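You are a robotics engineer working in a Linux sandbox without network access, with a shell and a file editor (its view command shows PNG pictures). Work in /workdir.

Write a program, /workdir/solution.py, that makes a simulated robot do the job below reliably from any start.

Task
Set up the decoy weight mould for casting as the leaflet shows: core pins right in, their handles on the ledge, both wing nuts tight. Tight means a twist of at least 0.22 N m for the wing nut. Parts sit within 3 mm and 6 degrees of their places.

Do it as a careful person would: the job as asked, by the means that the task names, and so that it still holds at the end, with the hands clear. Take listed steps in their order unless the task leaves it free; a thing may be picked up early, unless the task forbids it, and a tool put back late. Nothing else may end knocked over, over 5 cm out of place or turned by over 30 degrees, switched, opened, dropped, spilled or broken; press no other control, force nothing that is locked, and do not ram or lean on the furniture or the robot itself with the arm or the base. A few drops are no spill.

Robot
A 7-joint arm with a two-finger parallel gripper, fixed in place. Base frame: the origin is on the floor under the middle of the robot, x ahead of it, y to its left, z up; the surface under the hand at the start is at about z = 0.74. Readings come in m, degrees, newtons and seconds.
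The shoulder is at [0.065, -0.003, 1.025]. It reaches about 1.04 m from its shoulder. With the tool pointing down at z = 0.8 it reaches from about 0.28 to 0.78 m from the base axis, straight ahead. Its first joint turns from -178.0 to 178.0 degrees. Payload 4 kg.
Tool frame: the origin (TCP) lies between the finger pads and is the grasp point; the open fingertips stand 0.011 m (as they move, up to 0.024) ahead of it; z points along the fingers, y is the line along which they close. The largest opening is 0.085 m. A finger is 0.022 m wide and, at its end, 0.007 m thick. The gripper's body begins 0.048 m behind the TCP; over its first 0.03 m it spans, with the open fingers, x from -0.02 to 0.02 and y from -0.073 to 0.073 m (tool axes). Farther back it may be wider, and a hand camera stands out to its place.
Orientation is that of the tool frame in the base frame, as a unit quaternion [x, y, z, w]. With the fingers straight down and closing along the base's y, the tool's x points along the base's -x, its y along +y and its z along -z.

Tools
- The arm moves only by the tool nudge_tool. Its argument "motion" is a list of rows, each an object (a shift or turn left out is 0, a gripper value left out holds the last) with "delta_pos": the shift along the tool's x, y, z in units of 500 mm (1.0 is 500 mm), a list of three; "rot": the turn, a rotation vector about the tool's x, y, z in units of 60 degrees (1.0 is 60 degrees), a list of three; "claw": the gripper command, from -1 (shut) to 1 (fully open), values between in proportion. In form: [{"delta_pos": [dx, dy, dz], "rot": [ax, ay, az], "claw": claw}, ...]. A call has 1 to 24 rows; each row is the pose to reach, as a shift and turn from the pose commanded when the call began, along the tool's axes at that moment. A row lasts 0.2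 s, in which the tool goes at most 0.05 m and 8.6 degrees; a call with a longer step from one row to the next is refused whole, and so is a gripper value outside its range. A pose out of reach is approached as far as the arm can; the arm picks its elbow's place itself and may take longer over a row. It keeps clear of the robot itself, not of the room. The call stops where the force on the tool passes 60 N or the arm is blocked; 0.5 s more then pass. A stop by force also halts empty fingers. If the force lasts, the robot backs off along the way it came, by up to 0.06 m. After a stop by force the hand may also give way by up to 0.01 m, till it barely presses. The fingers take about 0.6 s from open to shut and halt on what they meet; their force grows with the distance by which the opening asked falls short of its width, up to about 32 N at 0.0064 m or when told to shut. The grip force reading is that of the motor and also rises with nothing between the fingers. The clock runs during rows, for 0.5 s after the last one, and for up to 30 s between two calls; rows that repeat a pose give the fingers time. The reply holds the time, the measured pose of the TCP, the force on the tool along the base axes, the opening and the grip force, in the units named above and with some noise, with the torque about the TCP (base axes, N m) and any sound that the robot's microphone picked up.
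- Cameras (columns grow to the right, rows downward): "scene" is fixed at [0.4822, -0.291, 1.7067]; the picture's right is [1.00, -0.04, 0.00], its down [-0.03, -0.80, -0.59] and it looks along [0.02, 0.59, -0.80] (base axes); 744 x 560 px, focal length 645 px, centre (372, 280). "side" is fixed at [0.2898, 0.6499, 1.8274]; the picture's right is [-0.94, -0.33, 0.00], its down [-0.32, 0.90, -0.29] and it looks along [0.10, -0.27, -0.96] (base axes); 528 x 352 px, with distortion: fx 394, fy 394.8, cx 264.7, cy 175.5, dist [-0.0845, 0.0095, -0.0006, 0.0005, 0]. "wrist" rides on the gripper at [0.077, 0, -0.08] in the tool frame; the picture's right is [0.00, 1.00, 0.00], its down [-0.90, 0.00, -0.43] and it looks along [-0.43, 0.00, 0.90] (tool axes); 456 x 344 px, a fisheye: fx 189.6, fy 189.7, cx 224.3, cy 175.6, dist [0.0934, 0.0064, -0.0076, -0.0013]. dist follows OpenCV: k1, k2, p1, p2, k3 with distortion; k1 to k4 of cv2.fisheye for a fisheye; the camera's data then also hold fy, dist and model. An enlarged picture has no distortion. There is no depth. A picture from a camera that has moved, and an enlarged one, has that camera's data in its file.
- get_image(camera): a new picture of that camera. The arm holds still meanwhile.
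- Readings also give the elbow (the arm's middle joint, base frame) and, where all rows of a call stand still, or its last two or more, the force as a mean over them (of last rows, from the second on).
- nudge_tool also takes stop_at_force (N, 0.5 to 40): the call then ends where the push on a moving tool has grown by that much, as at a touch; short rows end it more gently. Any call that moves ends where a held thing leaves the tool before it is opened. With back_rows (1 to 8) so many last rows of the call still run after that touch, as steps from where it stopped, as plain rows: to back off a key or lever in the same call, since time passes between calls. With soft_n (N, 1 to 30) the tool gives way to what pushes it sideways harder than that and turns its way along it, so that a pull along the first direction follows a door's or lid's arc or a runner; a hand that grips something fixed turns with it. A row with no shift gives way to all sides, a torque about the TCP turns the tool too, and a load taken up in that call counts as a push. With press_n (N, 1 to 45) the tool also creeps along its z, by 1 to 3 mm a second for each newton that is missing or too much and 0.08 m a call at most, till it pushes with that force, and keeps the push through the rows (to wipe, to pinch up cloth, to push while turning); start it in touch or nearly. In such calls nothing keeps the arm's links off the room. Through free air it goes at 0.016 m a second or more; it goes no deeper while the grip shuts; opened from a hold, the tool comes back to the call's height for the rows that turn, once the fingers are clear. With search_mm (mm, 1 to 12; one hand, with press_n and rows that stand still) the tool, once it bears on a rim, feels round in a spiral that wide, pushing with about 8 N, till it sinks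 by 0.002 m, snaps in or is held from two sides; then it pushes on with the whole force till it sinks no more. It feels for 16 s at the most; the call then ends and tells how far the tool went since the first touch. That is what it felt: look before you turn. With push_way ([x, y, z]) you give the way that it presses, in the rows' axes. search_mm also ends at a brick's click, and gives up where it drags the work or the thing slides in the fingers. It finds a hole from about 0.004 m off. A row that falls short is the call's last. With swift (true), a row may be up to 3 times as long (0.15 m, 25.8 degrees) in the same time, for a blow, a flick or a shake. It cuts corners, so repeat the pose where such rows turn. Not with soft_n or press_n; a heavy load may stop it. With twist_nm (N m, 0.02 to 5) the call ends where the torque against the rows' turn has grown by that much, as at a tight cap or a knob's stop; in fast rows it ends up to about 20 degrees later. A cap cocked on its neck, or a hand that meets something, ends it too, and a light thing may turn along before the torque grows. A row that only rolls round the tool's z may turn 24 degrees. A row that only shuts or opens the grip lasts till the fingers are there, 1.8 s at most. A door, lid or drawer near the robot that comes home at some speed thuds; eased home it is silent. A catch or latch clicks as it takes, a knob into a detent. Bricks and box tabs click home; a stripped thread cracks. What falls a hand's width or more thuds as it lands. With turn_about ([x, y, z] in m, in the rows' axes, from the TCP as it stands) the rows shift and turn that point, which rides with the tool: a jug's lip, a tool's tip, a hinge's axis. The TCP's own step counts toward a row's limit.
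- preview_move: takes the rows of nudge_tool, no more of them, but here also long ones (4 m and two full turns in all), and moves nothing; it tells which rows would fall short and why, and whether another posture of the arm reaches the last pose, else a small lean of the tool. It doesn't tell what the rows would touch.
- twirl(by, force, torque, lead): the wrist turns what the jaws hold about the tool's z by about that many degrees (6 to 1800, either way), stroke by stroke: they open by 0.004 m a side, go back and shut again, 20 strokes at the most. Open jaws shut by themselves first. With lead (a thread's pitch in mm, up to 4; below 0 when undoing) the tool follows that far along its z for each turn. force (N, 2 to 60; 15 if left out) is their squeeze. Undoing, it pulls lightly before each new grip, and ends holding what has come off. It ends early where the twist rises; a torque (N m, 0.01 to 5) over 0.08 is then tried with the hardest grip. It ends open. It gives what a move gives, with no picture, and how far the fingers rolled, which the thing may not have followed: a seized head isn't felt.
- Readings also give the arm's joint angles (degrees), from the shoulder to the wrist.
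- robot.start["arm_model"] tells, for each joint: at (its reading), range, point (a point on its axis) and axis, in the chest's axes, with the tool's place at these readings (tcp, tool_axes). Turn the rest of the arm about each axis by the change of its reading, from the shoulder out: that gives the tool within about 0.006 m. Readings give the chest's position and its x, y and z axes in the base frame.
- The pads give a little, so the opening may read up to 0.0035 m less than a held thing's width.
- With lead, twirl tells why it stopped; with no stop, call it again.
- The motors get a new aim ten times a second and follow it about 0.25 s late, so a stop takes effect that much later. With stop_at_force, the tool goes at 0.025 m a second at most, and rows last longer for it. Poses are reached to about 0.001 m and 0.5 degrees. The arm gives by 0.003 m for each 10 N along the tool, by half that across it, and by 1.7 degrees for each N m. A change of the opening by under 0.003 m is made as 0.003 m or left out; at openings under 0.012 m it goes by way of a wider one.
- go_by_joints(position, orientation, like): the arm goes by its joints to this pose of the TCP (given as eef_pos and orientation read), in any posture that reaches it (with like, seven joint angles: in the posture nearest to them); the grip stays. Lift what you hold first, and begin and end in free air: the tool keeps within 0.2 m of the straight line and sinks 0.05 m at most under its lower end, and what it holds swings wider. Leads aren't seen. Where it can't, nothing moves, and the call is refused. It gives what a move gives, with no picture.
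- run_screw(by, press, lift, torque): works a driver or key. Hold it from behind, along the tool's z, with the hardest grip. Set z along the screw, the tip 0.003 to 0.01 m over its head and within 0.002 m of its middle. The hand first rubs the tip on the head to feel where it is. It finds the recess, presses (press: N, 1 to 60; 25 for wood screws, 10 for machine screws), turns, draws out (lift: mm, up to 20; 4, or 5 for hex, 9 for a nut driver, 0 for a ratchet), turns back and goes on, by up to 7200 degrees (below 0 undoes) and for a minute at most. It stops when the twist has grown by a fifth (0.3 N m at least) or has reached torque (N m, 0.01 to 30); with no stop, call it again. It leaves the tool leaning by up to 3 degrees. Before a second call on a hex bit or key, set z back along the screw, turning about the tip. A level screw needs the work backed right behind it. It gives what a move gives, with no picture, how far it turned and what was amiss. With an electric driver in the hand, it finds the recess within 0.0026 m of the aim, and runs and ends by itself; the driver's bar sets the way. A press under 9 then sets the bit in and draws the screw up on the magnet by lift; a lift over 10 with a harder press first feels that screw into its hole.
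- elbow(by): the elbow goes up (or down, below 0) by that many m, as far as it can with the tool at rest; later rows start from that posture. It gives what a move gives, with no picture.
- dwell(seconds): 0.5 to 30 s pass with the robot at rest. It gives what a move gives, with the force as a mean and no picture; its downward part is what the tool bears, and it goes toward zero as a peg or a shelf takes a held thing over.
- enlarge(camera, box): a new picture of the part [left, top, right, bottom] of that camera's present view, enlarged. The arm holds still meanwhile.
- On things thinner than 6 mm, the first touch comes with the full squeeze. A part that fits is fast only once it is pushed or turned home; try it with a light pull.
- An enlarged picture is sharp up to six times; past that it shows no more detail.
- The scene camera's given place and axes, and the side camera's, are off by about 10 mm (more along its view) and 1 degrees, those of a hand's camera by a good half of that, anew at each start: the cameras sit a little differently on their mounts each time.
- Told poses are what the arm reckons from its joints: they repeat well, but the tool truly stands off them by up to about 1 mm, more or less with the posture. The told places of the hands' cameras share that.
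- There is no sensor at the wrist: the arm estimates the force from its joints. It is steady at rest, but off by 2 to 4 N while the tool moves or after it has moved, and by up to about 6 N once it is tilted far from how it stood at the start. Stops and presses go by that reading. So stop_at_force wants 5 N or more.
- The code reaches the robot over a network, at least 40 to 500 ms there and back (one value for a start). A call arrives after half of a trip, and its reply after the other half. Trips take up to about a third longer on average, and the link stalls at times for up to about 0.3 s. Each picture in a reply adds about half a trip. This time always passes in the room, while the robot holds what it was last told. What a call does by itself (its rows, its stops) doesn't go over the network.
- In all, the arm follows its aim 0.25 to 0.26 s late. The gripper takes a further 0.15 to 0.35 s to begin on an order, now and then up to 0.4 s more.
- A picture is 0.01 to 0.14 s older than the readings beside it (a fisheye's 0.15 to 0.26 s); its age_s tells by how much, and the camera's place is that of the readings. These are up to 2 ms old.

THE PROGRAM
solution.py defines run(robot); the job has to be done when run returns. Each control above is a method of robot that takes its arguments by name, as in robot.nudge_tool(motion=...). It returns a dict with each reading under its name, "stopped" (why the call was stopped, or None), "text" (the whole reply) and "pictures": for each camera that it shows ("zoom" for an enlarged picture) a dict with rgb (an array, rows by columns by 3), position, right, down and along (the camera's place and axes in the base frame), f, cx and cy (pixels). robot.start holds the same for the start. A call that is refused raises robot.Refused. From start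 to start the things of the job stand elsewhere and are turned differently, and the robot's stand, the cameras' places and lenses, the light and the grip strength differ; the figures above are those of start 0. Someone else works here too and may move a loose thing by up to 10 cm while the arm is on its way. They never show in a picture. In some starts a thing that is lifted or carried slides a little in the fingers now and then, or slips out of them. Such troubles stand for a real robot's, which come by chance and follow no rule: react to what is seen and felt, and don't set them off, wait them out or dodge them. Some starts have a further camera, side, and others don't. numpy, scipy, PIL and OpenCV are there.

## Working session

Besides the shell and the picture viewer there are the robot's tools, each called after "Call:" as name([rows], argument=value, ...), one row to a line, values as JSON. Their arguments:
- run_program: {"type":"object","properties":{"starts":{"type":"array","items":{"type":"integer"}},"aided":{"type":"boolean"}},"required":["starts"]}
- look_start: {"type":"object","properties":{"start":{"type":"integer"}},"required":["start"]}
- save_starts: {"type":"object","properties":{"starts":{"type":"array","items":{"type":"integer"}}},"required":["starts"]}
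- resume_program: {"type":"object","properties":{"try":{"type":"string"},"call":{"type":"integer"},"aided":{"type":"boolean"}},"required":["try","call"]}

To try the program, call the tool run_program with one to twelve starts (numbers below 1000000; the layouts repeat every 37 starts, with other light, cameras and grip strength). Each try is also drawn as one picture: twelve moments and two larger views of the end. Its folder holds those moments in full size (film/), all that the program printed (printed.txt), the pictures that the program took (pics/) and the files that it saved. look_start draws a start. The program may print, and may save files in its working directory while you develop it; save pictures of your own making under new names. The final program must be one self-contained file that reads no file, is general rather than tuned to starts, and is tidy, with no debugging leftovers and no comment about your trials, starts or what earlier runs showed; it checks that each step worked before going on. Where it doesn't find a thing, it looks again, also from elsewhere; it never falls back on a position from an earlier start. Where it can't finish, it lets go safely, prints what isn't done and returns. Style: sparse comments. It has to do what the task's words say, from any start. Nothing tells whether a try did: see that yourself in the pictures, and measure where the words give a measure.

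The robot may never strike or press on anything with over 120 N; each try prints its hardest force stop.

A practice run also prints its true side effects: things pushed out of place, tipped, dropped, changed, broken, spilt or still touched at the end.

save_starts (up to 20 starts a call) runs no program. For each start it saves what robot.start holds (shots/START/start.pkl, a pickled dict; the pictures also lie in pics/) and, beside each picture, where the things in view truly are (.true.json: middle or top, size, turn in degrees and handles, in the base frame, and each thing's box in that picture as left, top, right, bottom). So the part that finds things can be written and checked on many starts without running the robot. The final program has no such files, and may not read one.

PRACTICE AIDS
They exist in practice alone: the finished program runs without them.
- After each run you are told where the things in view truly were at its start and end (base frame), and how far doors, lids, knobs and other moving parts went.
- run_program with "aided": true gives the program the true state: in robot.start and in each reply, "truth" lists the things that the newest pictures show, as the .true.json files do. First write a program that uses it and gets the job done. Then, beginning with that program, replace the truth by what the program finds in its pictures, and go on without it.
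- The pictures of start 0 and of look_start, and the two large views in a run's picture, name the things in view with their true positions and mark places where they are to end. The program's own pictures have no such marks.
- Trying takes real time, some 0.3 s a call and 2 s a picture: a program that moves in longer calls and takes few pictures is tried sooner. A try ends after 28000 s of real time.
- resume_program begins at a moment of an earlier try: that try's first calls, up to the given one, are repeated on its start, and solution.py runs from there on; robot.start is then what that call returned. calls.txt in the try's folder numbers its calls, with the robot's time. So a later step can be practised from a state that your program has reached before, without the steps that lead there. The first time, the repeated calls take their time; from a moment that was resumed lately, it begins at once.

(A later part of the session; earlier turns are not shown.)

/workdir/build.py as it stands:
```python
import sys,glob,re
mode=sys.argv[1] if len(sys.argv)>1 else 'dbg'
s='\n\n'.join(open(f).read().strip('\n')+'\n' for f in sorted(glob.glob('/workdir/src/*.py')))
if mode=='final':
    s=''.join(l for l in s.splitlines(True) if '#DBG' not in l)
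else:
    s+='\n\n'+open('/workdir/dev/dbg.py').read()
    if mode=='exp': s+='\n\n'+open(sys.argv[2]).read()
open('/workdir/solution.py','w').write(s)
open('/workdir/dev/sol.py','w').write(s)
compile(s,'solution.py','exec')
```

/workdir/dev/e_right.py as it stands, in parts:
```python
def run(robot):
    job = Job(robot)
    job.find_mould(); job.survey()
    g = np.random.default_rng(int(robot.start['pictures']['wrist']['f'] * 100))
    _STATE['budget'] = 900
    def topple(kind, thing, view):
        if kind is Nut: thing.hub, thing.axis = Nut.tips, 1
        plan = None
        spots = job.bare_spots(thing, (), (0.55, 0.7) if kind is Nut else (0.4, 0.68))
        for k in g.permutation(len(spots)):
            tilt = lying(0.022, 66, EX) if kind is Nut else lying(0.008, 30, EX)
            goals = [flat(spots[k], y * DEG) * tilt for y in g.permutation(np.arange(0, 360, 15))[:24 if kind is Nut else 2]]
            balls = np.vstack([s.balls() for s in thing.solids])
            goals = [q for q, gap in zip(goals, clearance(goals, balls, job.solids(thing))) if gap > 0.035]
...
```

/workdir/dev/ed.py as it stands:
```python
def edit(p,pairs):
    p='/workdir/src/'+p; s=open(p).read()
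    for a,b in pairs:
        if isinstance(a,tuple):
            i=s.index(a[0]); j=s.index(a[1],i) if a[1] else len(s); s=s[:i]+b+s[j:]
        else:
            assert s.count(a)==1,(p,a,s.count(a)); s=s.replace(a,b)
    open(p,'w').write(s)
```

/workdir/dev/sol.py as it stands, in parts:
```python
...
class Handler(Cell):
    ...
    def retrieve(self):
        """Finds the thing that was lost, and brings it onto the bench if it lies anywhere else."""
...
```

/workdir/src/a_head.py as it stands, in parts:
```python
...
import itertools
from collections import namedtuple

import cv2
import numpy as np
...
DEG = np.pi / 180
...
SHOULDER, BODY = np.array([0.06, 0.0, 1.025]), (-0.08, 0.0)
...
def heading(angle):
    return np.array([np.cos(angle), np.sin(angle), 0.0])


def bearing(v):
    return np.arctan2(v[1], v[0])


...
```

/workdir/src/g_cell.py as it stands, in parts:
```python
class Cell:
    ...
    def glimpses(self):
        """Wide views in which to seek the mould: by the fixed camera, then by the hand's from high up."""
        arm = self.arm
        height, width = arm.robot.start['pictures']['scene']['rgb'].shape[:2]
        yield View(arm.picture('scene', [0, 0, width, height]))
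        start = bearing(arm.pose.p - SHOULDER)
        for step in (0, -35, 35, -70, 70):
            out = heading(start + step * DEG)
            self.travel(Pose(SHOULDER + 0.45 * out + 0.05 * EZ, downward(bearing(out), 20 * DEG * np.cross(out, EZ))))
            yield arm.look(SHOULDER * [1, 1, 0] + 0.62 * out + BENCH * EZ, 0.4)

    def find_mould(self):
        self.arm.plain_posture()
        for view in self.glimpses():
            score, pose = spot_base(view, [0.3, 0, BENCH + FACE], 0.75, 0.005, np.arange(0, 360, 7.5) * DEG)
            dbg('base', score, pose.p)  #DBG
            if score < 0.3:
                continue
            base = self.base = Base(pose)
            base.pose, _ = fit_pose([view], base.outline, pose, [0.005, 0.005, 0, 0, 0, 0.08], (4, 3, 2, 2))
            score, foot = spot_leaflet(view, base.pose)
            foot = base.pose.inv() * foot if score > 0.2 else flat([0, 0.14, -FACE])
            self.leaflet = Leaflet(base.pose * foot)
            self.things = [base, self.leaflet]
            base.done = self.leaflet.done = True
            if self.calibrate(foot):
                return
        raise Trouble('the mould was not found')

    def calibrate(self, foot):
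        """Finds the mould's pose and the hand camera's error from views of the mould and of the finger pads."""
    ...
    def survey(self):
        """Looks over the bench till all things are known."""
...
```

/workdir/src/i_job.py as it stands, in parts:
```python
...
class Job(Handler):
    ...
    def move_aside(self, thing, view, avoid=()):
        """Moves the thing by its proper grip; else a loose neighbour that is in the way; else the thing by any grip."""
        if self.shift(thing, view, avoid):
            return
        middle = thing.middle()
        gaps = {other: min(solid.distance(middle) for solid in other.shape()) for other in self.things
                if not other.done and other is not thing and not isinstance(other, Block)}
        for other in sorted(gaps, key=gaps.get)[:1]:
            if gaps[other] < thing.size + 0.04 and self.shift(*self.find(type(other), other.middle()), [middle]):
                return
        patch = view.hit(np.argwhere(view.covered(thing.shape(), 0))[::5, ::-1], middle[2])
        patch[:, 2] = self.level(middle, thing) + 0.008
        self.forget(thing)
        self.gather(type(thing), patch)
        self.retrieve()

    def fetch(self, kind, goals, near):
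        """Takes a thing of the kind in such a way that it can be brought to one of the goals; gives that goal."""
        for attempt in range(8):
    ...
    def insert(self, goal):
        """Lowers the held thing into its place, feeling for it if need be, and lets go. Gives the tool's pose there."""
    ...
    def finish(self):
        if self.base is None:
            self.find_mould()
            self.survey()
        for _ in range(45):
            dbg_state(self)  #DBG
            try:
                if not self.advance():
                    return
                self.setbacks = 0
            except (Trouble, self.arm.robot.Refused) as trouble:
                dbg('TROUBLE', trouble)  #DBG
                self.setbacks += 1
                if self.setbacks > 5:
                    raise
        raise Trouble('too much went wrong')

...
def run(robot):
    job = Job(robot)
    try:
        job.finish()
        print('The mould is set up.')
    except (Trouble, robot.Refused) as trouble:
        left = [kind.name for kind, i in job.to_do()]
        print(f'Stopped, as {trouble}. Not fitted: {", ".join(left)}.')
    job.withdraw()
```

```bash
cd /workdir && cat > /tmp/e3.py <<'EOF'
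import sys; sys.path.insert(0,'/workdir/dev')
from ed import edit
edit('a_head.py',[("from collections import namedtuple\n","from collections import namedtuple\nfrom contextlib import suppress\n")])
edit('g_cell.py',[
("""        start = bearing(arm.pose.p - SHOULDER)
        for step in (0, -35, 35, -70, 70):
            out = heading(start + step * DEG)
""","""        for angle in (20, -15, 55, -50, 0):
            out = heading(angle * DEG)
"""),
("""            if self.calibrate(foot):
                return
""","""            with suppress(Trouble):
                if self.calibrate(foot):
                    return
"""),
])
edit('i_job.py',[
("""        if self.base is None:
            self.find_mould()
            self.survey()
        for _ in range(45):""","""        for _ in range(45):"""),
("""            self.retrieve()
        if self.setbacks or""","""            self.retrieve()
        if not self.fitted:
            self.survey()
        if self.setbacks or"""),
("""    try:
        job.finish()
""","""    try:
        job.find_mould()
        job.finish()
"""),
])
EOF
python3 /tmp/e3.py; python3 build.py; python3 - <<'EOF'
import json,glob,numpy as np
for s in list(range(296,316))+list(range(333,353)):
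    T={}
    for f in glob.glob(f'/workdir/shots/{s}/pics/*.true.json'):
        d=json.load(open(f)); d=d if isinstance(d,list) else d.get('things',d)
        for t in d:
            if 'middle' in t: T[(t['name'],tuple(np.round(t['middle'],3)))]=t
    top=[t for (n,_),t in T.items() if n=='mould top']
    odd=[(n,m[2]) for (n,m),t in T.items() if (n,round(m[2],3)) not in (('guide pin',.756),('guide pin',.76),('pouring cup',.755),('core pin',.748),('wing nut',.75),('brass collar',.744),('mould top',.751),('pin block',.746)) and 'leaf' not in n]
    far=sorted((round(float(np.hypot(m[0]-.06,m[1])),2),n) for (n,m) in T if 'leaf' not in n and n!='mould top')[-1]
    if top:
        m=top[0]['middle']; b=np.degrees(np.arctan2(m[1],m[0]-.06)); y=[v for k,v in top[0].items() if 'turn' in k][0]
        print(s,s%37,'top r %.3f rel %d'%(np.hypot(m[0]-.06,m[1]),(y-b+90)%180-90),far,odd)
    else: print(s,s%37,'no top',far,odd)
EOF
```

```text
Traceback (most recent call last):
  File "<stdin>", line 10, in <module>
IndexError: list index out of range
```

```bash
cd /workdir && head -c 700 shots/304/pics/000_scene.true.json; echo; ls shots/304/pics
```

```text
{"time_s": 0.0, "things": [{"name": "guide pin", "centre": [0.369, 0.521, 0.76], "size": [0.01, 0.01, 0.032], "yaw": -65.0, "tilt": 0, "foot_top_z": [0.744, 0.776], "box": [301, 179, 306, 190]}, {"name": "guide pin", "centre": [0.662, 0.328, 0.756], "size": [0.01, 0.01, 0.032], "yaw": -177.0, "tilt": 0, "foot_top_z": [0.74, 0.772], "box": [415, 249, 420, 265]}, {"name": "core pin", "centre": [0.279, 0.412, 0.748], "size": [0.016, 0.091, 0.016], "yaw": 97.0, "tilt": 0, "foot_top_z": [0.74, 0.756], "box": [226, 207, 269, 217]}, {"name": "pouring cup", "centre": [0.506, 0.168, 0.755], "size": [0.026, 0.026, 0.03], "yaw": -47.0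, "tilt": 0, "foot_top_z": [0.74, 0.77], "box": [305, 286, 320, 305]}
000_scene.json
000_scene.png
000_scene.true.json
000_side.json
000_side.png
000_side.true.json
000_wrist.json
000_wrist.png
000_wrist.true.json
```

```bash
cd /workdir && cat > dev/t_starts.py <<'EOF'
import json,glob,sys,os,numpy as np
for s in sorted(map(int,sys.argv[1:] or os.listdir('/workdir/shots')),key=lambda s:(s%37,s)):
    T={}
    for f in glob.glob(f'/workdir/shots/{s}/pics/*.true.json'):
        for t in json.load(open(f))['things']:
            if 'centre' in t: T[(t['name'],tuple(t['centre']))]=t
    top=[t for (n,_),t in T.items() if n=='mould top']
    odd=[(n,m[2],t['tilt']) for (n,m),t in T.items() if t.get('tilt') and 'leaf' not in n]
    far=sorted((round(float(np.hypot(m[0]-.06,m[1])),2),n) for (n,m) in T if 'leaf' not in n and n!='mould top')[-1]
    txt='no top'
    if top:
        m=top[0]['centre']; b=np.degrees(np.arctan2(m[1],m[0]-.06)); txt='top r %.3f rel %d'%(np.hypot(m[0]-.06,m[1]),(top[0]['yaw']-b+90)%180-90)
    print(s%37,s,txt,*far,odd or '')
EOF
python3 dev/t_starts.py
```

```text
0 0 top r 0.794 rel -82 0.8 pouring cup 
0 296 top r 0.794 rel -82 0.8 pouring cup 
0 333 top r 0.794 rel -82 0.8 pouring cup 
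1 1 top r 0.764 rel -67 0.81 pouring cup 
1 297 top r 0.764 rel -67 0.81 pouring cup 
1 334 top r 0.764 rel -67 0.81 pouring cup 
2 2 top r 0.760 rel 46 0.66 wing nut 
2 298 top r 0.760 rel 46 0.66 wing nut 
2 335 top r 0.760 rel 46 0.66 wing nut 
3 3 top r 0.803 rel 42 0.77 pouring cup 
3 299 top r 0.803 rel 42 0.77 pouring cup 
3 336 top r 0.803 rel 42 0.77 pouring cup 
4 4 top r 0.825 rel 30 0.72 wing nut 
4 300 top r 0.825 rel 30 0.72 wing nut 
4 337 top r 0.825 rel 30 0.72 wing nut 
5 5 top r 0.664 rel -31 0.71 pouring cup 
5 301 top r 0.664 rel -31 0.71 pouring cup 
5 338 top r 0.664 rel -31 0.71 pouring cup 
6 6 top r 0.571 rel 28 0.76 brass collar 
6 302 top r 0.571 rel 28 0.76 brass collar 
6 339 top r 0.571 rel 28 0.76 brass collar 
7 7 top r 0.764 rel -85 0.73 pouring cup 
7 303 top r 0.764 rel -85 0.73 pouring cup 
7 340 top r 0.764 rel -85 0.73 pouring cup 
8 8 top r 0.905 rel 86 0.76 brass collar [('pouring cup', 0.751, 84)]
8 304 top r 0.905 rel 86 0.76 brass collar [('pouring cup', 0.751, 84)]
8 341 top r 0.905 rel 86 0.76 brass collar [('pouring cup', 0.751, 84)]
9 9 top r 0.911 rel 6 0.83 brass collar 
9 305 top r 0.911 rel 6 0.83 brass collar 
9 342 top r 0.911 rel 6 0.83 brass collar 
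10 10 top r 0.712 rel 18 0.68 pouring cup 
10 306 top r 0.712 rel 18 0.68 pouring cup 
10 343 top r 0.712 rel 18 0.68 pouring cup 
11 11 top r 0.790 rel 40 0.66 pouring cup 
11 307 top r 0.790 rel 40 0.66 pouring cup 
11 344 top r 0.790 rel 40 0.66 pouring cup 
12 12 top r 0.789 rel 19 0.8 brass collar 
12 308 top r 0.789 rel 19 0.8 brass collar 
12 345 top r 0.789 rel 19 0.8 brass collar 
13 13 top r 0.898 rel -61 0.75 pouring cup 
13 309 top r 0.898 rel -61 0.75 pouring cup 
13 346 top r 0.898 rel -61 0.75 pouring cup 
14 14 top r 0.797 rel -72 0.78 pouring cup 
14 310 top r 0.796 rel -72 0.78 pouring cup 
14 347 top r 0.797 rel -72 0.78 pouring cup 
15 15 top r 0.830 rel 86 0.73 wing nut 
15 311 top r 0.830 rel 86 0.73 wing nut 
15 348 top r 0.830 rel 86 0.73 wing nut 
16 16 top r 0.533 rel -45 0.75 brass collar 
16 312 top r 0.533 rel -45 0.75 brass collar 
16 349 top r 0.533 rel -45 0.75 brass collar 
17 17 top r 0.741 rel -60 0.71 pouring cup 
17 313 top r 0.741 rel -60 0.71 pouring cup 
17 350 top r 0.741 rel -60 0.71 pouring cup 
18 18 top r 0.720 rel -60 0.62 brass collar 
18 314 top r 0.720 rel -60 0.62 brass collar 
18 351 top r 0.720 rel -60 0.62 brass collar 
19 19 top r 0.839 rel 28 0.71 brass collar 
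19 315 top r 0.839 rel 28 0.71 brass collar 
19 352 top r 0.839 rel 28 0.71 brass collar 
```

Call:
run_program(starts=[304,346,305,311,302,308])

```text
start 304: the program ran to its end; ended at 1007 s after 535 calls; force stops 0; side effects: none; picture: runs/038_start304/film.png
truly, at the start (base frame, m): guide pin middle [0.369, 0.521, 0.76], turned -65.0 degrees; guide pin middle [0.662, 0.328, 0.756], turned -177.0 degrees; core pin middle [0.279, 0.412, 0.748], turned 97.0 degrees; pouring cup middle [0.506, 0.168, 0.755], turned -47.0 degrees; core pin middle [0.32, 0.339, 0.748], turned -56.0 degrees; pouring cup middle [0.511, 0.437, 0.751], turned -63.0 degrees; core pin middle [0.352, 0.298, 0.748], turned -42.0 degrees; pouring cup middle [0.417, 0.205, 0.755], turned 119.0 degrees; core pin middle [0.392, 0.266, 0.748], turned -42.0 degrees; pouring cup middle [0.621, 0.438, 0.755], turned -161.0 degrees; mould top middle [0.964, 0.046, 0.751], turned -91.0 degrees; brass collar middle [0.764, 0.066, 0.744], turned 146.0 degrees; brass collar middle [0.761, 0.293, 0.744], turned 22.0 degrees; wing nut middle [0.742, 0.014, 0.75], turned -120.0 degrees; wing nut middle [0.751, -0.136, 0.75], turned -52.0 degrees; pin block middle [0.41, 0.485, 0.746], turned -65.0 degrees
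truly, at the end (base frame, m): guide pin middle [0.683, 0.189, 0.766], turned -108.0 degrees; guide pin middle [0.604, 0.307, 0.766], turned -172.0 degrees; core pin middle [0.665, 0.202, 0.766], turned -45.0 degrees; pouring cup middle [0.61, 0.282, 0.794], turned -38.0 degrees; core pin middle [0.642, 0.225, 0.766], turned -46.0 degrees; pouring cup middle [0.678, 0.214, 0.794], turned -97.0 degrees; core pin middle [0.62, 0.247, 0.766], turned -45.0 degrees; pouring cup middle [0.655, 0.238, 0.794], turned 59.0 degrees; core pin middle [0.597, 0.269, 0.766], turned -45.0 degrees; pouring cup middle [0.632, 0.26, 0.794], turned 128.0 degrees; mould top middle [0.644, 0.249, 0.777], turned 135.0 degrees; brass collar middle [0.709, 0.183, 0.792], turned 158.0 degrees; brass collar middle [0.579, 0.313, 0.792], turned 22.0 degrees; wing nut middle [0.578, 0.313, 0.806], turned -95.0 degrees; wing nut middle [0.708, 0.183, 0.806], turned 81.0 degrees; decoy weight mould leaflet middle [0.855, 0.451, 0.873], turned -49.0 degrees
The mould is set up.

start 346: the program ran to its end; ended at 944 s after 508 calls; force stops 0; side effects: none; picture: runs/038_start346/film.png
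truly, at the start (base frame, m): guide pin middle [0.38, 0.537, 0.76], turned -34.0 degrees; guide pin middle [0.463, 0.481, 0.76], turned -34.0 degrees; core pin middle [0.276, 0.511, 0.748], turned 63.0 degrees; pouring cup middle [0.576, 0.464, 0.755], turned 18.0 degrees; core pin middle [0.3, 0.406, 0.748], turned -20.0 degrees; pouring cup middle [0.535, 0.576, 0.755], turned 179.0 degrees; core pin middle [0.364, 0.383, 0.748], turned -38.0 degrees; pouring cup middle [0.526, 0.231, 0.755], turned -47.0 degrees; core pin middle [0.421, 0.264, 0.748], turned -13.0 degrees; pouring cup middle [0.489, 0.301, 0.755], turned -42.0 degrees; mould top middle [0.954, 0.085, 0.751], turned -56.0 degrees; brass collar middle [0.74, 0.164, 0.744], turned 66.0 degrees; brass collar middle [0.628, 0.159, 0.744], turned 174.0 degrees; wing nut middle [0.587, 0.129, 0.75], turned 156.0 degrees; wing nut middle [0.727, 0.054, 0.75], turned -89.0 degrees
truly, at the end (base frame, m): guide pin middle [0.683, 0.259, 0.766], turned -76.0 degrees; core pin middle [0.665, 0.273, 0.766], turned -45.0 degrees; pouring cup middle [0.609, 0.353, 0.794], turned -26.0 degrees; core pin middle [0.642, 0.295, 0.766], turned -46.0 degrees; pouring cup middle [0.677, 0.285, 0.794], turned 105.0 degrees; core pin middle [0.62, 0.318, 0.766], turned -45.0 degrees; pouring cup middle [0.632, 0.33, 0.794], turned -95.0 degrees; core pin middle [0.597, 0.34, 0.766], turned -45.0 degrees; pouring cup middle [0.655, 0.307, 0.794], turned -99.0 degrees; mould top middle [0.643, 0.319, 0.777], turned -45.0 degrees; brass collar middle [0.709, 0.254, 0.792], turned 170.0 degrees; brass collar middle [0.578, 0.383, 0.792], turned -171.0 degrees; wing nut middle [0.708, 0.253, 0.806], turned -93.0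 degrees; wing nut middle [0.578, 0.383, 0.806], turned -49.0 degrees; decoy weight mould leaflet middle [0.834, 0.481, 0.873], turned -26.0 degrees; pin block middle [0.433, 0.527, 0.746], turned -34.0 degrees
The mould is set up.

start 305: the program ran to its end; ended at 1054 s after 525 calls; force stops 0; side effects: none; picture: runs/038_start305/film.png
truly, at the start (base frame, m): guide pin middle [0.509, 0.533, 0.76], turned -60.0 degrees; guide pin middle [0.559, 0.446, 0.76], turned -60.0 degrees; core pin middle [0.252, 0.419, 0.748], turned -160.0 degrees; pouring cup middle [0.453, 0.207, 0.755], turned 112.0 degrees; core pin middle [0.354, 0.394, 0.748], turned -73.0 degrees; pouring cup middle [0.306, 0.568, 0.755], turned 30.0 degrees; core pin middle [0.413, 0.364, 0.748], turned -41.0 degrees; pouring cup middle [0.78, 0.292, 0.755], turned -141.0 degrees; core pin middle [0.455, 0.287, 0.748], turned -28.0 degrees; pouring cup middle [0.582, 0.19, 0.755], turned 79.0 degrees; mould top middle [0.97, 0.034, 0.751], turned -171.0 degrees; brass collar middle [0.829, 0.313, 0.744], turned -13.0 degrees; brass collar middle [0.616, 0.063, 0.744], turned -103.0 degrees; wing nut middle [0.704, -0.011, 0.75], turned 144.0 degrees; wing nut middle [0.714, 0.047, 0.75], turned -32.0 degrees
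truly, at the end (base frame, m): guide pin middle [0.718, 0.224, 0.766], turned -91.0 degrees; core pin middle [0.7, 0.237, 0.766], turned -45.0 degrees; pouring cup middle [0.69, 0.272, 0.794], turned 51.0 degrees; core pin middle [0.677, 0.26, 0.766], turned -46.0 degrees; pouring cup middle [0.713, 0.249, 0.794], turned -53.0 degrees; core pin middle [0.655, 0.283, 0.766], turned -46.0 degrees; pouring cup middle [0.645, 0.318, 0.794], turned -141.0 degrees; core pin middle [0.633, 0.305, 0.766], turned -46.0 degrees; pouring cup middle [0.667, 0.295, 0.794], turned 34.0 degrees; mould top middle [0.679, 0.283, 0.777], turned 135.0 degrees; brass collar middle [0.613, 0.349, 0.792], turned 2.0 degrees; brass collar middle [0.745, 0.219, 0.792], turned -89.0 degrees; wing nut middle [0.744, 0.218, 0.806], turned -91.0 degrees; wing nut middle [0.614, 0.348, 0.806], turned 115.0 degrees; pin block middle [0.553, 0.5, 0.746], turned -60.0 degrees; decoy weight mould leaflet middle [0.936, 0.437, 0.873], turned -43.0 degrees
The mould is set up.

start 311: the program ran to its end; ended at 897 s after 484 calls; force stops 0; side effects: none; picture: runs/038_start311/film.png
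truly, at the start (base frame, m): guide pin middle [0.488, 0.086, 0.76], turned -94.0 degrees; guide pin middle [0.452, -0.062, 0.756], turned 151.0 degrees; core pin middle [0.362, 0.127, 0.748], turned -68.0 degrees; pouring cup middle [0.351, 0.205, 0.755], turned 94.0 degrees; core pin middle [0.397, 0.066, 0.748], turned -91.0 degrees; pouring cup middle [0.644, -0.019, 0.755], turned -154.0 degrees; core pin middle [0.369, -0.024, 0.748], turned -122.0 degrees; pouring cup middle [0.64, -0.147, 0.755], turned -66.0 degrees; core pin middle [0.392, -0.115, 0.748], turned -83.0 degrees; pouring cup middle [0.628, -0.234, 0.755], turned -110.0 degrees; mould top middle [0.568, -0.656, 0.751], turned -146.0 degrees; brass collar middle [0.561, -0.481, 0.744], turned -167.0 degrees; brass collar middle [0.404, -0.439, 0.744], turned 26.0 degrees; wing nut middle [0.371, -0.515, 0.75], turned 76.0 degrees; wing nut middle [0.438, -0.621, 0.75], turned 96.0 degrees; pin block middle [0.507, 0.035, 0.746], turned -94.0 degrees
truly, at the end (base frame, m): guide pin middle [0.516, -0.3, 0.766], turned -141.0 degrees; core pin middle [0.512, -0.278, 0.766], turned -90.0 degrees; pouring cup middle [0.531, -0.279, 0.794], turned -9.0 degrees; core pin middle [0.512, -0.246, 0.766], turned -90.0 degrees; pouring cup middle [0.531, -0.247, 0.794], turned 128.0 degrees; core pin middle [0.512, -0.214, 0.766], turned -90.0 degrees; pouring cup middle [0.531, -0.215, 0.794], turned -127.0 degrees; core pin middle [0.512, -0.182, 0.766], turned -90.0 degrees; pouring cup middle [0.53, -0.183, 0.794], turned -111.0 degrees; mould top middle [0.531, -0.231, 0.777], turned -90.0 degrees; brass collar middle [0.531, -0.323, 0.792], turned -153.0 degrees; brass collar middle [0.531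, -0.139, 0.792], turned 57.0 degrees; wing nut middle [0.53, -0.138, 0.806], turned -117.0 degrees; wing nut middle [0.53, -0.322, 0.806], turned -125.0 degrees; decoy weight mould leaflet middle [0.809, -0.156, 0.873], turned -85.0 degrees; pin block middle [0.507, 0.035, 0.746], turned -94.0 degrees
The mould is set up.

start 302: the program ran to its end; ended at 832 s after 447 calls; force stops 0; side effects: none; picture: runs/038_start302/film.png
truly, at the start (base frame, m): guide pin middle [0.644, 0.378, 0.76], turned -87.0 degrees; guide pin middle [0.541, 0.218, 0.756], turned 60.0 degrees; core pin middle [0.459, 0.38, 0.748], turned -128.0 degrees; pouring cup middle [0.52, 0.019, 0.755], turned -2.0 degrees; core pin middle [0.501, 0.319, 0.748], turned 92.0 degrees; pouring cup middle [0.756, 0.009, 0.755], turned -21.0 degrees; core pin middle [0.465, 0.263, 0.748], turned -81.0 degrees; pouring cup middle [0.731, 0.13, 0.755], turned -141.0 degrees; core pin middle [0.471, 0.121, 0.748], turned -110.0 degrees; pouring cup middle [0.667, 0.157, 0.755], turned 45.0 degrees; mould top middle [0.604, -0.172, 0.751], turned -169.0 degrees; brass collar middle [0.77, -0.272, 0.744], turned -29.0 degrees; brass collar middle [0.681, -0.408, 0.744], turned -72.0 degrees; wing nut middle [0.408, -0.048, 0.75], turned 35.0 degrees; wing nut middle [0.434, -0.136, 0.75], turned -171.0 degrees
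truly, at the end (base frame, m): guide pin middle [0.616, -0.05, 0.766], turned -132.0 degrees; guide pin middle [0.644, 0.09, 0.766], turned 15.0 degrees; core pin middle [0.613, -0.028, 0.766], turned -90.0 degrees; pouring cup middle [0.63, 0.037, 0.794], turned 72.0 degrees; core pin middle [0.613, 0.004, 0.766], turned -90.0 degrees; pouring cup middle [0.629, 0.004, 0.794], turned 23.0 degrees; core pin middle [0.612, 0.036, 0.766], turned -90.0 degrees; pouring cup middle [0.63, -0.028, 0.794], turned 129.0 degrees; core pin middle [0.613, 0.068, 0.766], turned -90.0 degrees; pouring cup middle [0.63, 0.068, 0.794], turned 67.0 degrees; mould top middle [0.63, 0.021, 0.777], turned -90.0 degrees; brass collar middle [0.63, 0.113, 0.792], turned 3.0 degrees; brass collar middle [0.631, -0.072, 0.792], turned -42.0 degrees; wing nut middle [0.63, 0.112, 0.806], turned 127.0 degrees; wing nut middle [0.63, -0.072, 0.806], turned -95.0 degrees; decoy weight mould leaflet middle [0.893, -0.02, 0.873], turned -89.0 degrees
The mould is set up.

start 308: the program ran to its end; ended at 1180 s after 612 calls; force stops 0; side effects: none; picture: runs/038_start308/film.png
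truly, at the start (base frame, m): guide pin middle [0.338, 0.621, 0.76], turned -45.0 degrees; guide pin middle [0.389, 0.446, 0.756], turned 109.0 degrees; core pin middle [0.191, 0.646, 0.748], turned 81.0 degrees; pouring cup middle [0.489, 0.638, 0.755], turned -7.0 degrees; core pin middle [0.243, 0.558, 0.748], turned -33.0 degrees; pouring cup middle [0.261, 0.696, 0.755], turned -37.0 degrees; core pin middle [0.287, 0.466, 0.748], turned -39.0 degrees; pouring cup middle [0.421, 0.702, 0.755], turned 93.0 degrees; core pin middle [0.377, 0.357, 0.748], turned -11.0 degrees; pouring cup middle [0.706, 0.254, 0.755], turned -111.0 degrees; mould top middle [0.844, 0.092, 0.751], turned 26.0 degrees; brass collar middle [0.801, 0.294, 0.744], turned -172.0 degrees; brass collar middle [0.531, 0.12, 0.744], turned -110.0 degrees; wing nut middle [0.484, 0.247, 0.75], turned -85.0 degrees; wing nut middle [0.694, 0.094, 0.75], turned -120.0 degrees
truly, at the end (base frame, m): guide pin middle [0.613, 0.33, 0.766], turned -75.0 degrees; guide pin middle [0.533, 0.449, 0.766], turned 75.0 degrees; core pin middle [0.594, 0.342, 0.766], turned -44.0 degrees; pouring cup middle [0.538, 0.423, 0.794], turned -144.0 degrees; core pin middle [0.571, 0.365, 0.766], turned -45.0 degrees; pouring cup middle [0.607, 0.355, 0.794], turned -142.0 degrees; core pin middle [0.548, 0.388, 0.766], turned -45.0 degrees; pouring cup middle [0.584, 0.378, 0.794], turned 0.0 degrees; core pin middle [0.526, 0.412, 0.766], turned -45.0 degrees; pouring cup middle [0.562, 0.401, 0.794], turned -155.0 degrees; mould top middle [0.572, 0.39, 0.777], turned -45.0 degrees; brass collar middle [0.507, 0.455, 0.792], turned -142.0 degrees; brass collar middle [0.638, 0.324, 0.792], turned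 -95.0 degrees; wing nut middle [0.508, 0.454, 0.806], turned -53.0 degrees; wing nut middle [0.638, 0.324, 0.806], turned -68.0 degrees; decoy weight mould leaflet middle [0.768, 0.618, 0.873], turned -51.0 degrees
The mould is set up.
```

```bash
cd /workdir; cat dev/sum.sh; for d in runs/035_start* runs/038_start*; do echo "== $d"; grep -E "TROUBLE|gather|draw|plain posture|out of reach|leant on|thud|crack|blocked" $d/say.txt | cut -c1-170 | grep -v "^\[c1 "; grep -E "twist" $d/say.txt | grep -v rows | awk '{print}' | tail -1 | cut -c1-140; done
```

```text
#!/bin/bash
# usage: sum.sh RUN  -- troubles and oddities of each start of a run
for d in /workdir/runs/$(printf %03d $1)_start*; do echo "== $(basename $d) $(tail -1 $d/say.txt | cut -d']' -f1)] $(tail -1 $d/printed.txt | cut -c1-120)"
grep -E "TROUBLE|draw|stopped in|thud|crack|lean -?[1-9]|twist.* [3-6]$" $d/say.txt | grep -v "force on the tool changed" | sed -E 's/ t[0-9]+ r[0-9]+\]/]/; s/ to \[[^]]*\]//; s/ T \[[^]]*\]//; s/ q \[[^]]*\]//' | cut -c1-${W:-150} | head -${N:-25}; done
== runs/035_start298
[c384 t771 r717] twist 0.59 0.045 high 0.0004372 stroke 11 [0.,0.44,0.54,0.54] 3
== runs/035_start301
[c407 t807 r758] twist 0.39 0.01583 high 0.0004554 stroke 11 [0.,0.54,0.41,0.37] 3
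== runs/035_start304
[c9 t25 r20] plain posture [76.4,16.3,-4.7,88.5,1.4,75.4,-1.3]
[c10 t29 r22] rows 19  to [-0.3752,0.1247,0.9305] err [40.,86.,16.3] [0.,0.2,-12.1] F [-0.2,0.6,0.3] T [-0.12,-0.09,0.] w 0.0853 q [-73,93,76,-39]  ["out of reach, approa
[c11 t33 r25] plain posture [75.7,16.,-5.4,88.8,1.5,75.,-1.1]
[c12 t37 r27] rows 19  to [-0.3752,0.1247,0.9305] err [40.7,87.6,16.] [-0.2,0.1,-12.3] F [-0.2,-0.2,1.9] T [-0.03,0.08,0.29] w 0.0853 q [-73,93,76,-39]  ["out of reach, a
[c13 t40 r29] plain posture [75.9,16.,-5.1,88.9,1.4,75.,-1.2]
== runs/035_start307
[c397 t770 r733] twist 0.56 -0.01273 high 0.0004356 stroke 10 [0.39,0.26,0.47,0.32,0.41,0.57] 3
== runs/035_start309
[c153 t313 r301] draw 3.127 13 (0.032, 0.08) None
[c163 t330 r315] draw 1.88 9 (-0.075, 0) None
[c174 t358 r336] plain posture [11.5,15.9,1.,88.9,-0.3,75.1,0.6]
[c176 t361 r340] draw 0.6443 9 (0.026, 0) None
[c186 t380 r355] draw 0.5711 3 (0.026, 0) None
[c442 t950 r868] twist 0.55 0.003333 high 0.0004356 stroke 11 [0.47,0.29,0.35,0.41,0.48,0.55] 3
== runs/035_start313
[c407 t823 r727] twist 0.68 0.06833 high 0.0004177 stroke 11 [0.,0.31,0.77,0.66,0.61] 3
== runs/038_start302
[c370 t717 r644] twist 0.67 0.2318 high 0.0004351 stroke 10 [0.3,0.41,0.37,0.43,0.43,0.44] 3
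== runs/038_start304
[c150 t271 r259] draw 1.615 21 (0.026, 0) wing nut
[c164 t297 r276] draw 1.615 21 (0.026, 0) brass collar
[c178 t322 r292] draw 0.5056 23 (0.026, 0) None
[c188 t340 r307] draw 0.3483 13 (0.026, 0) None
[c444 t860 r741] twist 0.63 0.06417 high 0.0003525 stroke 11 [0.,-0.04,-0.02,0.4,0.41,0.57] 3
== runs/038_start305
[c151 t298 r280] draw 0.6084 23 (-0.075, 0) None
[c221 t434 r405] gather wing nut width 0.03654 z -1.11e-16 lean 37 slack 0.02
[c253 t489 r455] TROUBLE a wing nut could not be made out
[c447 t923 r773] twist 0.51 -0.05333 high 0.0003791 stroke 11 [0.,0.05,0.18,0.51,0.49,0.56] 3
== runs/038_start308
[c133 t255 r245] TROUBLE a core pin slipped out of the fingers
[c196 t364 r364] TROUBLE a mould top would not go in
[c245 t462 r473] TROUBLE a mould top would not go in
[c503 t984 r897] TROUBLE a pouring cup sits askew in the fingers
[c506 t990 r902] TROUBLE a pouring cup slipped out of the fingers
[c510 t993 r905] gather pouring cup width 0.02427 z 0.0475 lean 0 slack 0.02
[c518 t1012 r919] TROUBLE a pouring cup slipped out of the fingers
[c489 t959 r875] twist 0.64 -0.05333 high 0.0003997 stroke 11 [0.,0.28,0.49,0.47,0.69] 3
== runs/038_start311
[c151 t268 r257] draw 0.6545 11 (0.026, 0) None
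[c161 t282 r268] draw 0.6027 9 (0.026, 0) None
[c406 t774 r683] twist 0.57 0.01917 high 0.0004364 stroke 11 [0.33,0.36,0.28,0.37,0.37,0.55] 3
== runs/038_start346
[c152 t276 r274] draw 3.173 13 (0.032, 0.08) None
[c162 t291 r285] draw 1.657 9 (-0.075, 0) None
[c172 t310 r302] draw 0.6842 9 (0.026, 0) None
[c227 t407 r392] TROUBLE a brass collar slipped out of the fingers
[c430 t822 r715] twist 0.57 -0.03 high 0.0003388 stroke 11 [0.,-0.28,0.27,0.57,0.45,0.6] 3
```

```bash
cd /workdir && cat dev/log.sh; W=200 bash dev/log.sh 38:308 165 290 | grep -vE "travel gap" | cut -c1-210 | head -150
```

```text
#!/bin/bash
# usage: log.sh RUN:START [from_call] [to_call]  -- compact log
d=$(ls -d /workdir/runs/$(printf %03d ${1%%:*})_start${1##*:}); 
awk -v a=${2:-0} -v b=${3:-99999} '{c=substr($1,3)+0} c>=a&&c<=b' $d/say.txt | grep -v 'travel gap' | sed -E 's/ t[0-9]+ r[0-9]+\]/]/; s/ to \[[^]]*\]//; s/ T \[[^]]*\]//; s/ q \[[^]]*\]//; s/stop_at_force/saf/' | cut -c1-${W:-190}
[c165] sight 61 [0.15,0.11,0.81,0.16,-0.14,0.34] 0.6336
[c165] confirm 61 core pin 0 [-0.01,0.59,-0.1] 0.6705 0.2 [0.,0.8,0.7] 
[c166] sight 62 [0.06,0.05,0.83,-0.03,0.25,1.68] 0.5106
[c166] confirm 62 core pin 0 [-0.02,0.16,-0.04] 0.7022 -0.1 [-0.,0.2,0.8] 
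[c167] sight 63 [0.09,0.1,0.36,-0.09,0.46,0.98] 0.6158
[c167] confirm 63 core pin 0 [0.13,-0.85,0.16] 0.6854 0.5 [0.1,-0.7,0.5] 
[c168] rows 12  err [-0.4,-1.2,0.5] [-0.3,0.,-0.] F [0.06,1.15,1.45] w 0.0852  
[c169] scan 64 [('mould top', 0, [1.0, 0.83], [0.843, 0.091, 0.751])]
[c169] plan mould top lean 18 slack 0.018 cost 0.9724
[c170] rows 5  err [0.8,0.2,-0.2] [0.1,0.,0.1] F [-0.58,0.02,0.78] w 0.0704  
[c171] standoff 65 mould top snap [0.24,-0.27,0.] 0.7322 both [0.16,-0.12,-0.15,0.,0.,-0.77] 0.7474 
[c172] rows 3  err [-0.3,0.,0.1] [0.1,0.,0.2] F [-0.37,-0.28,1.19] w 0.0704  
[c173] rows 5 {'saf': 8} err [0.,0.4,0.4] [-0.4,-0.1,0.1] F [0.3,1.,2.9] w 0.0704  
[c174] rows 3  err [-0.1,0.1,0.3] [-0.4,-0.1,-0.1] F [0.51,0.66,2.75] w 0.052  
[c174] gripped 0.052 off [0.05,-0.13,-0.26]
[c175] rows 5 {'saf': 20} err [-0.1,0.2,-0.6] [-0.3,-0.1,0.1] F [0.,0.9,-4.8] w 0.052  
[c176] rows 24  err [0.5,0.8,0.9] [0.2,-0.,-0.4] F [0.8,0.,-6.1] w 0.052  
[c177] rows 24  err [1.8,2.4,1.2] [0.3,0.1,0.1] F [1.3,-0.1,-5.1] w 0.052  
[c178] rows 11  err [1.1,1.6,1.5] [0.1,-0.1,-0.1] F [1.17,0.81,-4.29] w 0.052  
[c179] in hand 66 mould top [-0.12,0.11,0.24] [0.,0.3,-0.] 0.7082 
[c180] sight 67 [-0.19,-0.22,-0.06,-0.49,-0.58,-0.04] 0.466
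[c181] rows 4  err [-0.2,0.3,-0.4] [0.1,-0.1,-0.1] F [2.1,0.6,-4.] w 0.052  
[c182] rows 23 {'saf': 7} err [0.4,-0.7,8.6] [-0.,0.2,-0.1] F [1.4,1.,-3.] w 0.052 stopped in row 21: the force on the tool changed by as much as was asked 
[c182] down [0.74,-0.61,7.53] 0.007594
[c183] rows 8 {'saf': 18} err [1.1,0.7,11.8] [-0.2,0.2,0.1] F [1.,1.4,-0.1] w 0.0524 stopped in row 8: the force on the tool changed by as much as was asked 
[c184] rows 9  err [-0.5,0.5,-0.1] [0.1,-0.6,0.1] F [1.9,0.7,-5.3] w 0.0524  
[c185] in hand 68 mould top [-0.39,-0.35,-1.43] [-0.2,-0.3,-0.1] 0.6627 
[c186] sight 69 [-0.58,-0.42,0.38,-0.37,-0.3,-0.02] 0.4296
[c187] rows 3  err [-0.2,0.2,-0.2] [-0.,-0.,0.1] F [1.9,0.2,-3.5] w 0.0524  
[c188] rows 23 {'saf': 7} err [0.1,0.4,6.] [-0.1,0.3,-0.1] F [2.,1.9,-3.8] w 0.052 stopped in row 23: the force on the tool changed by as much as was asked 
[c188] down [-0.36,-0.52,5.41] 0.005027
[c189] rows 7 {'saf': 18} err [1.2,0.2,10.4] [-0.2,0.2,-0.] F [0.6,0.2,11.3] w 0.0528  
[c190] rows 9  err [-0.2,-0.5,0.3] [0.1,-0.3,-0.1] F [2.9,1.1,-7.2] w 0.052  
[c191] in hand 70 mould top [-0.08,0.16,-0.47] [-0.,-3.6,-0.3] 0.6886 
[c192] sight 71 [-0.39,-0.29,0.41,-0.27,-0.12,-0.14] 0.3991
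[c193] rows 4  err [-0.4,0.7,-0.6] [0.3,-0.,-0.1] F [2.,0.1,-5.6] w 0.052  
[c194] rows 23 {'saf': 7} err [0.1,-0.4,5.] [-0.2,0.4,0.1] F [2.7,0.7,-3.2] w 0.052 stopped in row 23: the force on the tool changed by as much as was asked 
[c194] down [0.23,-0.98,4.43] 0.004024
[c195] rows 7 {'saf': 18} err [0.4,0.,11.9] [-0.2,-0.3,-0.] F [0.4,-0.7,-1.6] w 0.052 stopped in row 7: the force on the tool changed by as much as was asked 
[c196] rows 9  err [0.2,-0.5,-0.4] [0.2,-0.,0.1] F [0.6,-0.7,-5.5] w 0.052  
[c196] TROUBLE a mould top would not go in
[c197] elbow [53.,56.1,13.4,58.4,11.2,66.5,-94.6]
[c198] rows 24  err [-0.5,1.,0.4] [-0.1,-0.2,-0.3] F [0.4,0.4,-4.4] w 0.052  
[c199] rows 24  err [-0.6,0.9,-0.1] [-0.2,-0.1,-0.3] F [-0.8,0.1,-3.1] w 0.052  
[c200] rows 5  err [-0.6,0.4,-0.5] [0.1,0.2,-0.1] F [-0.46,-0.58,-3.77] w 0.052  
[c201] rows 10 {'saf': 6} err [-0.2,0.4,16.7] [-0.2,0.1,-0.2] F [0.3,-0.3,-4.5] w 0.052 stopped in row 7: the force on the tool changed by as much as was asked 
[c202] rows 6 {'saf': 12} err [-0.2,0.6,16.6] [-0.2,0.1,-0.2] F [0.,-0.6,-2.2] w 0.052 stopped in row 4: the force on the tool changed by as much as was asked 
[c203] rows 3  err [-0.2,0.7,0.1] [0.2,-0.5,0.] F [-0.04,0.04,-0.28] w 0.0568  
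[c204] rows 5  err [-0.3,0.1,-0.1] [0.1,-0.5,-0.1] F [-1.2,-0.5,-0.9] w 0.0568  
[c205] elbow [40.,42.8,-7.5,94.,-23.9,39.8,93.2]
[c206] rows 11  err [0.5,-0.1,0.9] [0.,0.2,0.4] F [1.78,1.14,-0.43] w 0.0852  
[c207] scan 72 [('mould top', 0, [1.0, 0.78], [0.36, 0.452, 0.751])]
[c208] elbow [65.4,35.6,15.3,84.1,-10.1,61.7,8.8]
[c209] rows 8  err [-0.3,-0.9,-0.6] [0.,-0.1,-0.3] F [0.59,1.11,1.39] w 0.0852  
[c211] sight 74 [0.21,0.01,-0.72,0.09,0.03,0.7] 0.5118
[c211] confirm 74 guide pin 0 [-0.08,0.24,0.02] 0.6666 0 [0.1,0.4,-0.7] 
[c212] sight 75 [0.16,-0.04,-0.35,0.64,-0.49,0.47] 0.5104
[c212] confirm 75 guide pin 0 [0.45,0.4,-0.01] 0.6071 0 [0.6,0.4,-0.4] 
[c213] sight 76 [-0.34,-0.04,-0.04,0.23,0.09,0.1] 0.5785
[c213] confirm 76 core pin 0 [0.2,0.78,-0.02] 0.75 0.2 [-0.,0.5,-0.1] 
[c214] sight 77 [-0.06,-0.22,0.62,0.15,-0.24,0.06] 0.6277
[c214] confirm 77 core pin 0 [-0.26,0.08,-0.09] 0.6818 0.1 [-0.1,-0.1,0.5] 
[c215] sight 78 [0.09,0.18,1.81,-0.06,0.06,0.4] 0.5169
[c215] confirm 78 core pin 0 [0.07,-0.12,-0.07] 0.6705 -0.1 [0.,0.1,1.7] 
[c216] sight 79 [-0.01,-0.11,0.67,-0.03,-0.15,0.27] 0.4006
[c216] confirm 79 core pin 0 [0.09,-0.4,-0.02] 0.6818 0.5 [0.2,-0.5,0.7] 
[c217] rows 8  err [-0.2,-0.3,0.8] [0.,0.2,0.1] F [0.59,0.,-0.33] w 0.0852  
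[c218] scan 80 [('mould top', 0, [1.0, 0.75], [0.359, 0.452, 0.751])]
[c218] plan mould top lean 0 slack 0.018 cost 1.367
[c219] rows 10  err [0.4,-0.3,0.2] [-0.1,-0.2,0.1] F [1.67,0.77,0.95] w 0.0704  
[c220] standoff 81 mould top snap [0.1,-0.3,0.] 0.7555 both [0.07,-0.2,-0.36,0.,0.,0.18] 0.7818 
[c221] rows 3  err [-0.3,-0.3,0.4] [-0.1,-0.2,0.] F [0.85,1.43,0.75] w 0.0704  
[c222] rows 5 {'saf': 8} err [-0.3,0.4,0.] [0.3,-0.,0.] F [1.2,1.4,0.8] w 0.0704  
[c223] rows 3  err [0.4,0.1,-0.3] [0.2,0.3,0.1] F [0.74,1.48,1.19] w 0.052  
[c223] gripped 0.052 off [-0.1,0.39,0.27]
[c224] rows 5 {'saf': 20} err [0.5,0.2,-0.4] [-0.1,0.1,0.] F [0.6,-0.2,-5.3] w 0.052  
[c225] rows 24  err [0.1,-0.3,-0.4] [0.2,-0.1,0.] F [1.9,0.9,-5.7] w 0.052  
[c226] rows 24  err [-0.3,-0.3,-0.9] [0.2,0.2,-0.] F [0.,1.1,-5.9] w 0.052  
[c227] rows 5  err [-0.1,0.3,-0.9] [0.1,0.2,0.] F [-0.09,0.28,-5.25] w 0.052  
[c228] in hand 82 mould top [0.62,0.18,-0.23] [-0.1,0.2,-0.2] 0.6973 
[c229] sight 83 [-0.11,-0.47,0.75,-0.28,-0.1,-0.26] 0.4209
[c230] rows 3  err [0.1,0.8,-0.] [0.1,0.2,0.] F [0.4,0.5,-4.5] w 0.052  
[c231] rows 23 {'saf': 7} err [-0.1,0.,5.9] [0.,0.1,-0.1] F [2.,2.,-3.5] w 0.052 stopped in row 23: the force on the tool changed by as much as was asked 
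[c231] down [0.12,-0.46,5.64] 0.004893
[c232] rows 7 {'saf': 18} err [-0.1,0.3,12.1] [-0.,-0.1,0.2] F [2.,2.3,-2.] w 0.052 stopped in row 7: the force on the tool changed by as much as was asked 
[c233] rows 9  err [-0.2,-1.3,0.2] [0.3,-0.5,0.] F [0.6,1.4,-5.6] w 0.052  
[c234] in hand 84 mould top [0.42,0.01,-0.08] [-0.,-1.,-0.1] 0.6818 
[c235] sight 85 [-0.25,-0.31,0.6,-0.24,-0.1,-0.44] 0.3693
[c236] rows 4  err [-0.,0.3,-0.1] [0.,0.1,0.] F [0.6,1.1,-4.4] w 0.052  
[c237] rows 23 {'saf': 7} err [-0.2,-0.4,5.4] [-0.4,0.2,-0.1] F [0.5,0.9,-2.1] w 0.052 stopped in row 23: the force on the tool changed by as much as was asked 
[c237] down [0.23,-1.07,5.03] 0.004421
[c238] rows 7 {'saf': 18} err [0.4,0.4,12.] [-0.2,-0.1,0.3] F [0.1,0.7,-0.9] w 0.052 stopped in row 7: the force on the tool changed by as much as was asked 
[c239] rows 9  err [0.2,0.2,0.1] [0.2,-0.1,0.] F [1.1,-0.2,-5.2] w 0.052  
[c240] in hand 86 mould top [-0.12,-0.12,-0.1] [-0.2,-2.1,-0.2] 0.7662 
[c241] sight 87 [-0.28,-0.24,0.67,-0.21,0.,-0.26] 0.3967
[c242] rows 3  err [0.1,-0.1,-0.3] [0.1,0.,-0.2] F [0.6,-0.4,-4.6] w 0.052  
[c243] rows 23 {'saf': 7} err [-0.3,-0.5,5.5] [0.2,0.1,-0.2] F [0.8,-0.2,-2.7] w 0.052 stopped in row 23: the force on the tool changed by as much as was asked 
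[c243] down [-0.02,-0.96,5.13] 0.004462
[c244] rows 7 {'saf': 18} err [0.2,0.5,12.3] [-0.1,-0.1,-0.] F [1.3,-0.9,-1.7] w 0.052 stopped in row 7: the force on the tool changed by as much as was asked 
[c245] rows 9  err [0.1,0.1,-0.] [-0.,-0.,0.1] F [1.9,0.1,-6.2] w 0.052  
[c245] TROUBLE a mould top would not go in
[c246] elbow [42.7,55.5,10.,55.4,-5.4,69.1,-79.7]
[c247] rows 24  err [-0.1,-0.2,-0.9] [-0.1,-0.2,0.2] F [1.1,0.3,-4.1] w 0.052  
[c248] rows 17  err [0.2,-0.3,-1.] [-0.1,-0.1,-0.2] F [-0.12,0.62,-5.5] w 0.052  
[c249] rows 10 {'saf': 6} err [-0.1,0.4,9.7] [-0.1,0.3,-0.2] F [0.4,0.2,-4.4] w 0.052 stopped in row 9: the force on the tool changed by as much as was asked 
[c250] rows 3  err [0.,0.4,0.1] [0.1,-0.3,0.3] F [0.56,0.52,-1.01] w 0.0568  
[c251] rows 5  err [-0.8,0.3,-0.1] [0.2,-0.4,0.6] F [0.9,1.1,-0.9] w 0.0568  
[c252] elbow [46.7,45.5,-13.6,86.1,9.3,47.8,58.9]
[c253] rows 11  err [0.4,0.4,0.3] [-0.2,0.,-0.3] F [0.99,1.27,0.2] w 0.0848  
[c254] scan 88 [('mould top', 0, [1.0, 0.8], [0.36, 0.451, 0.751])]
[c255] rows 8  err [0.5,0.3,-0.3] [-0.1,0.2,0.3] F [0.77,-0.51,0.82] w 0.0848  
[c257] sight 90 [0.01,-0.25,-0.07,-0.33,-0.87,0.08] 0.4649
[c257] confirm 90 guide pin 0 [0.21,0.35,0.05] 0.69 0 [0.3,0.1,-0.] 
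[c258] sight 91 [-0.12,-0.13,-0.36,0.69,-0.52,0.52] 0.5449
[c258] confirm 91 guide pin 0 [0.42,0.39,-0.] 0.6587 0 [0.4,0.2,-0.4] 
[c259] sight 92 [0.04,0.54,-0.25,0.08,0.05,-0.2] 0.6293
[c259] confirm 92 core pin 0 [-0.2,0.25,0.08] 0.7045 0 [-0.5,0.7,-0.2] 
[c260] sight 93 [0.45,0.65,1.69,-0.06,-0.02,-0.15] 0.5604
[c260] confirm 93 core pin 0 [-0.08,-0.88,0.04] 0.625 -0 [-0.2,-0.1,1.7] 
[c261] sight 94 [-0.05,0.21,1.5,-0.05,0.06,1.08] 0.4469
[c261] confirm 94 core pin 0 [0.05,-0.29,-0.08] 0.625 -0 [-0.1,-0.2,1.4] 
[c262] sight 95 [0.25,0.33,0.43,-0.03,0.01,-0.15] 0.5397
[c262] confirm 95 core pin 0 [0.16,-1.23,0.] 0.6818 0.5 [0.1,-0.8,0.4] 
[c263] rows 8  err [-0.,0.6,0.2] [0.,0.,-0.2] F [-0.59,-0.34,0.16] w 0.0848  
[c264] scan 96 [('mould top', 0, [1.0, 0.75], [0.361, 0.451, 0.751])]
[c264] plan mould top lean 0 slack 0.018 cost 1.373
[c265] rows 11  err [0.1,0.2,-0.8] [0.2,-0.4,0.2] F [2.22,1.11,1.87] w 0.07  
[c266] standoff 97 mould top snap [-0.48,-0.04,0.] 0.7456 both [-0.25,-0.04,-0.67,0.,0.,0.45] 0.7458 
[c267] rows 3  err [0.3,0.6,0.2] [-0.1,0.1,0.2] F [1.43,1.25,0.8] w 0.07  
[c268] rows 5 {'saf': 8} err [-0.2,-0.7,-0.1] [-0.1,0.1,-0.4] F [0.6,0.5,2.6] w 0.07  
[c269] rows 3  err [0.,-0.5,0.2] [-0.1,0.1,-0.4] F [0.69,0.48,2.6] w 0.052  
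[c269] gripped 0.052 off [-0.4,-0.23,-0.22]
[c270] rows 5 {'saf': 20} err [-0.3,-0.7,0.5] [0.,0.,0.] F [0.,0.3,-5.1] w 0.052  
[c271] rows 24  err [0.3,0.5,-1.] [-0.1,0.2,0.1] F [-0.3,1.1,-5.2] w 0.052  
[c272] rows 17  err [0.1,-0.,-0.8] [-0.1,0.,-0.2] F [-0.49,0.75,-4.67] w 0.052  
[c273] in hand 98 mould top [-0.11,0.19,0.09] [-0.1,0.3,-0.4] 0.6649 
[c274] sight 99 [-0.45,-0.54,0.3,-0.45,-0.42,-0.37] 0.3652
[c275] rows 3  err [-0.2,-0.1,0.2] [-0.2,0.2,0.3] F [0.3,0.2,-4.2] w 0.052  
[c276] rows 23 {'saf': 7} err [-0.1,1.,0.5] [0.,-0.2,-0.3] F [1.5,0.5,-4.9] w 0.052  
[c276] down [-0.69,-0.01,-0.17] -0.0004692
[c277] rows 3  err [-0.,1.,0.6] [0.1,-0.3,-0.3] F [1.93,0.48,-1.12] w 0.0568  
[c278] rows 5  err [-0.3,1.8,-0.7] [-0.,-0.,0.1] F [0.1,0.,0.6] w 0.0568  
[c279] sight 100 [-0.3,-0.03,0.89,-0.04,0.04,-0.06] 0.6433
[c279] confirm 100 mould top 0 [-0.66,0.39,-0.99] 0.7955 0.2 [-0.8,0.2,-0.1] 
[c280] elbow [42.4,55.9,12.5,55.8,-11.,68.7,-76.6]
[c281] rows 11  err [0.3,-1.,0.7] [0.,0.1,-0.2] F [0.01,-0.27,0.28] w 0.0848  
[c282] scan 101 [('brass collar', 0, [1.0, 0.71], [0.8, 0.293, 0.744])]
[c282] plan brass collar lean 18 slack 0.018 cost 1.353
[c283] rows 4  err [-0.2,0.4,-0.2] [0.,0.,0.1] F [0.3,0.2,1.2] w 0.0448  
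[c284] standoff 102 brass collar snap [-0.13,-0.1,0.] 0.4448 both [-0.2,-0.14,-1.43,0.,0.,0.] 0.5997 
```

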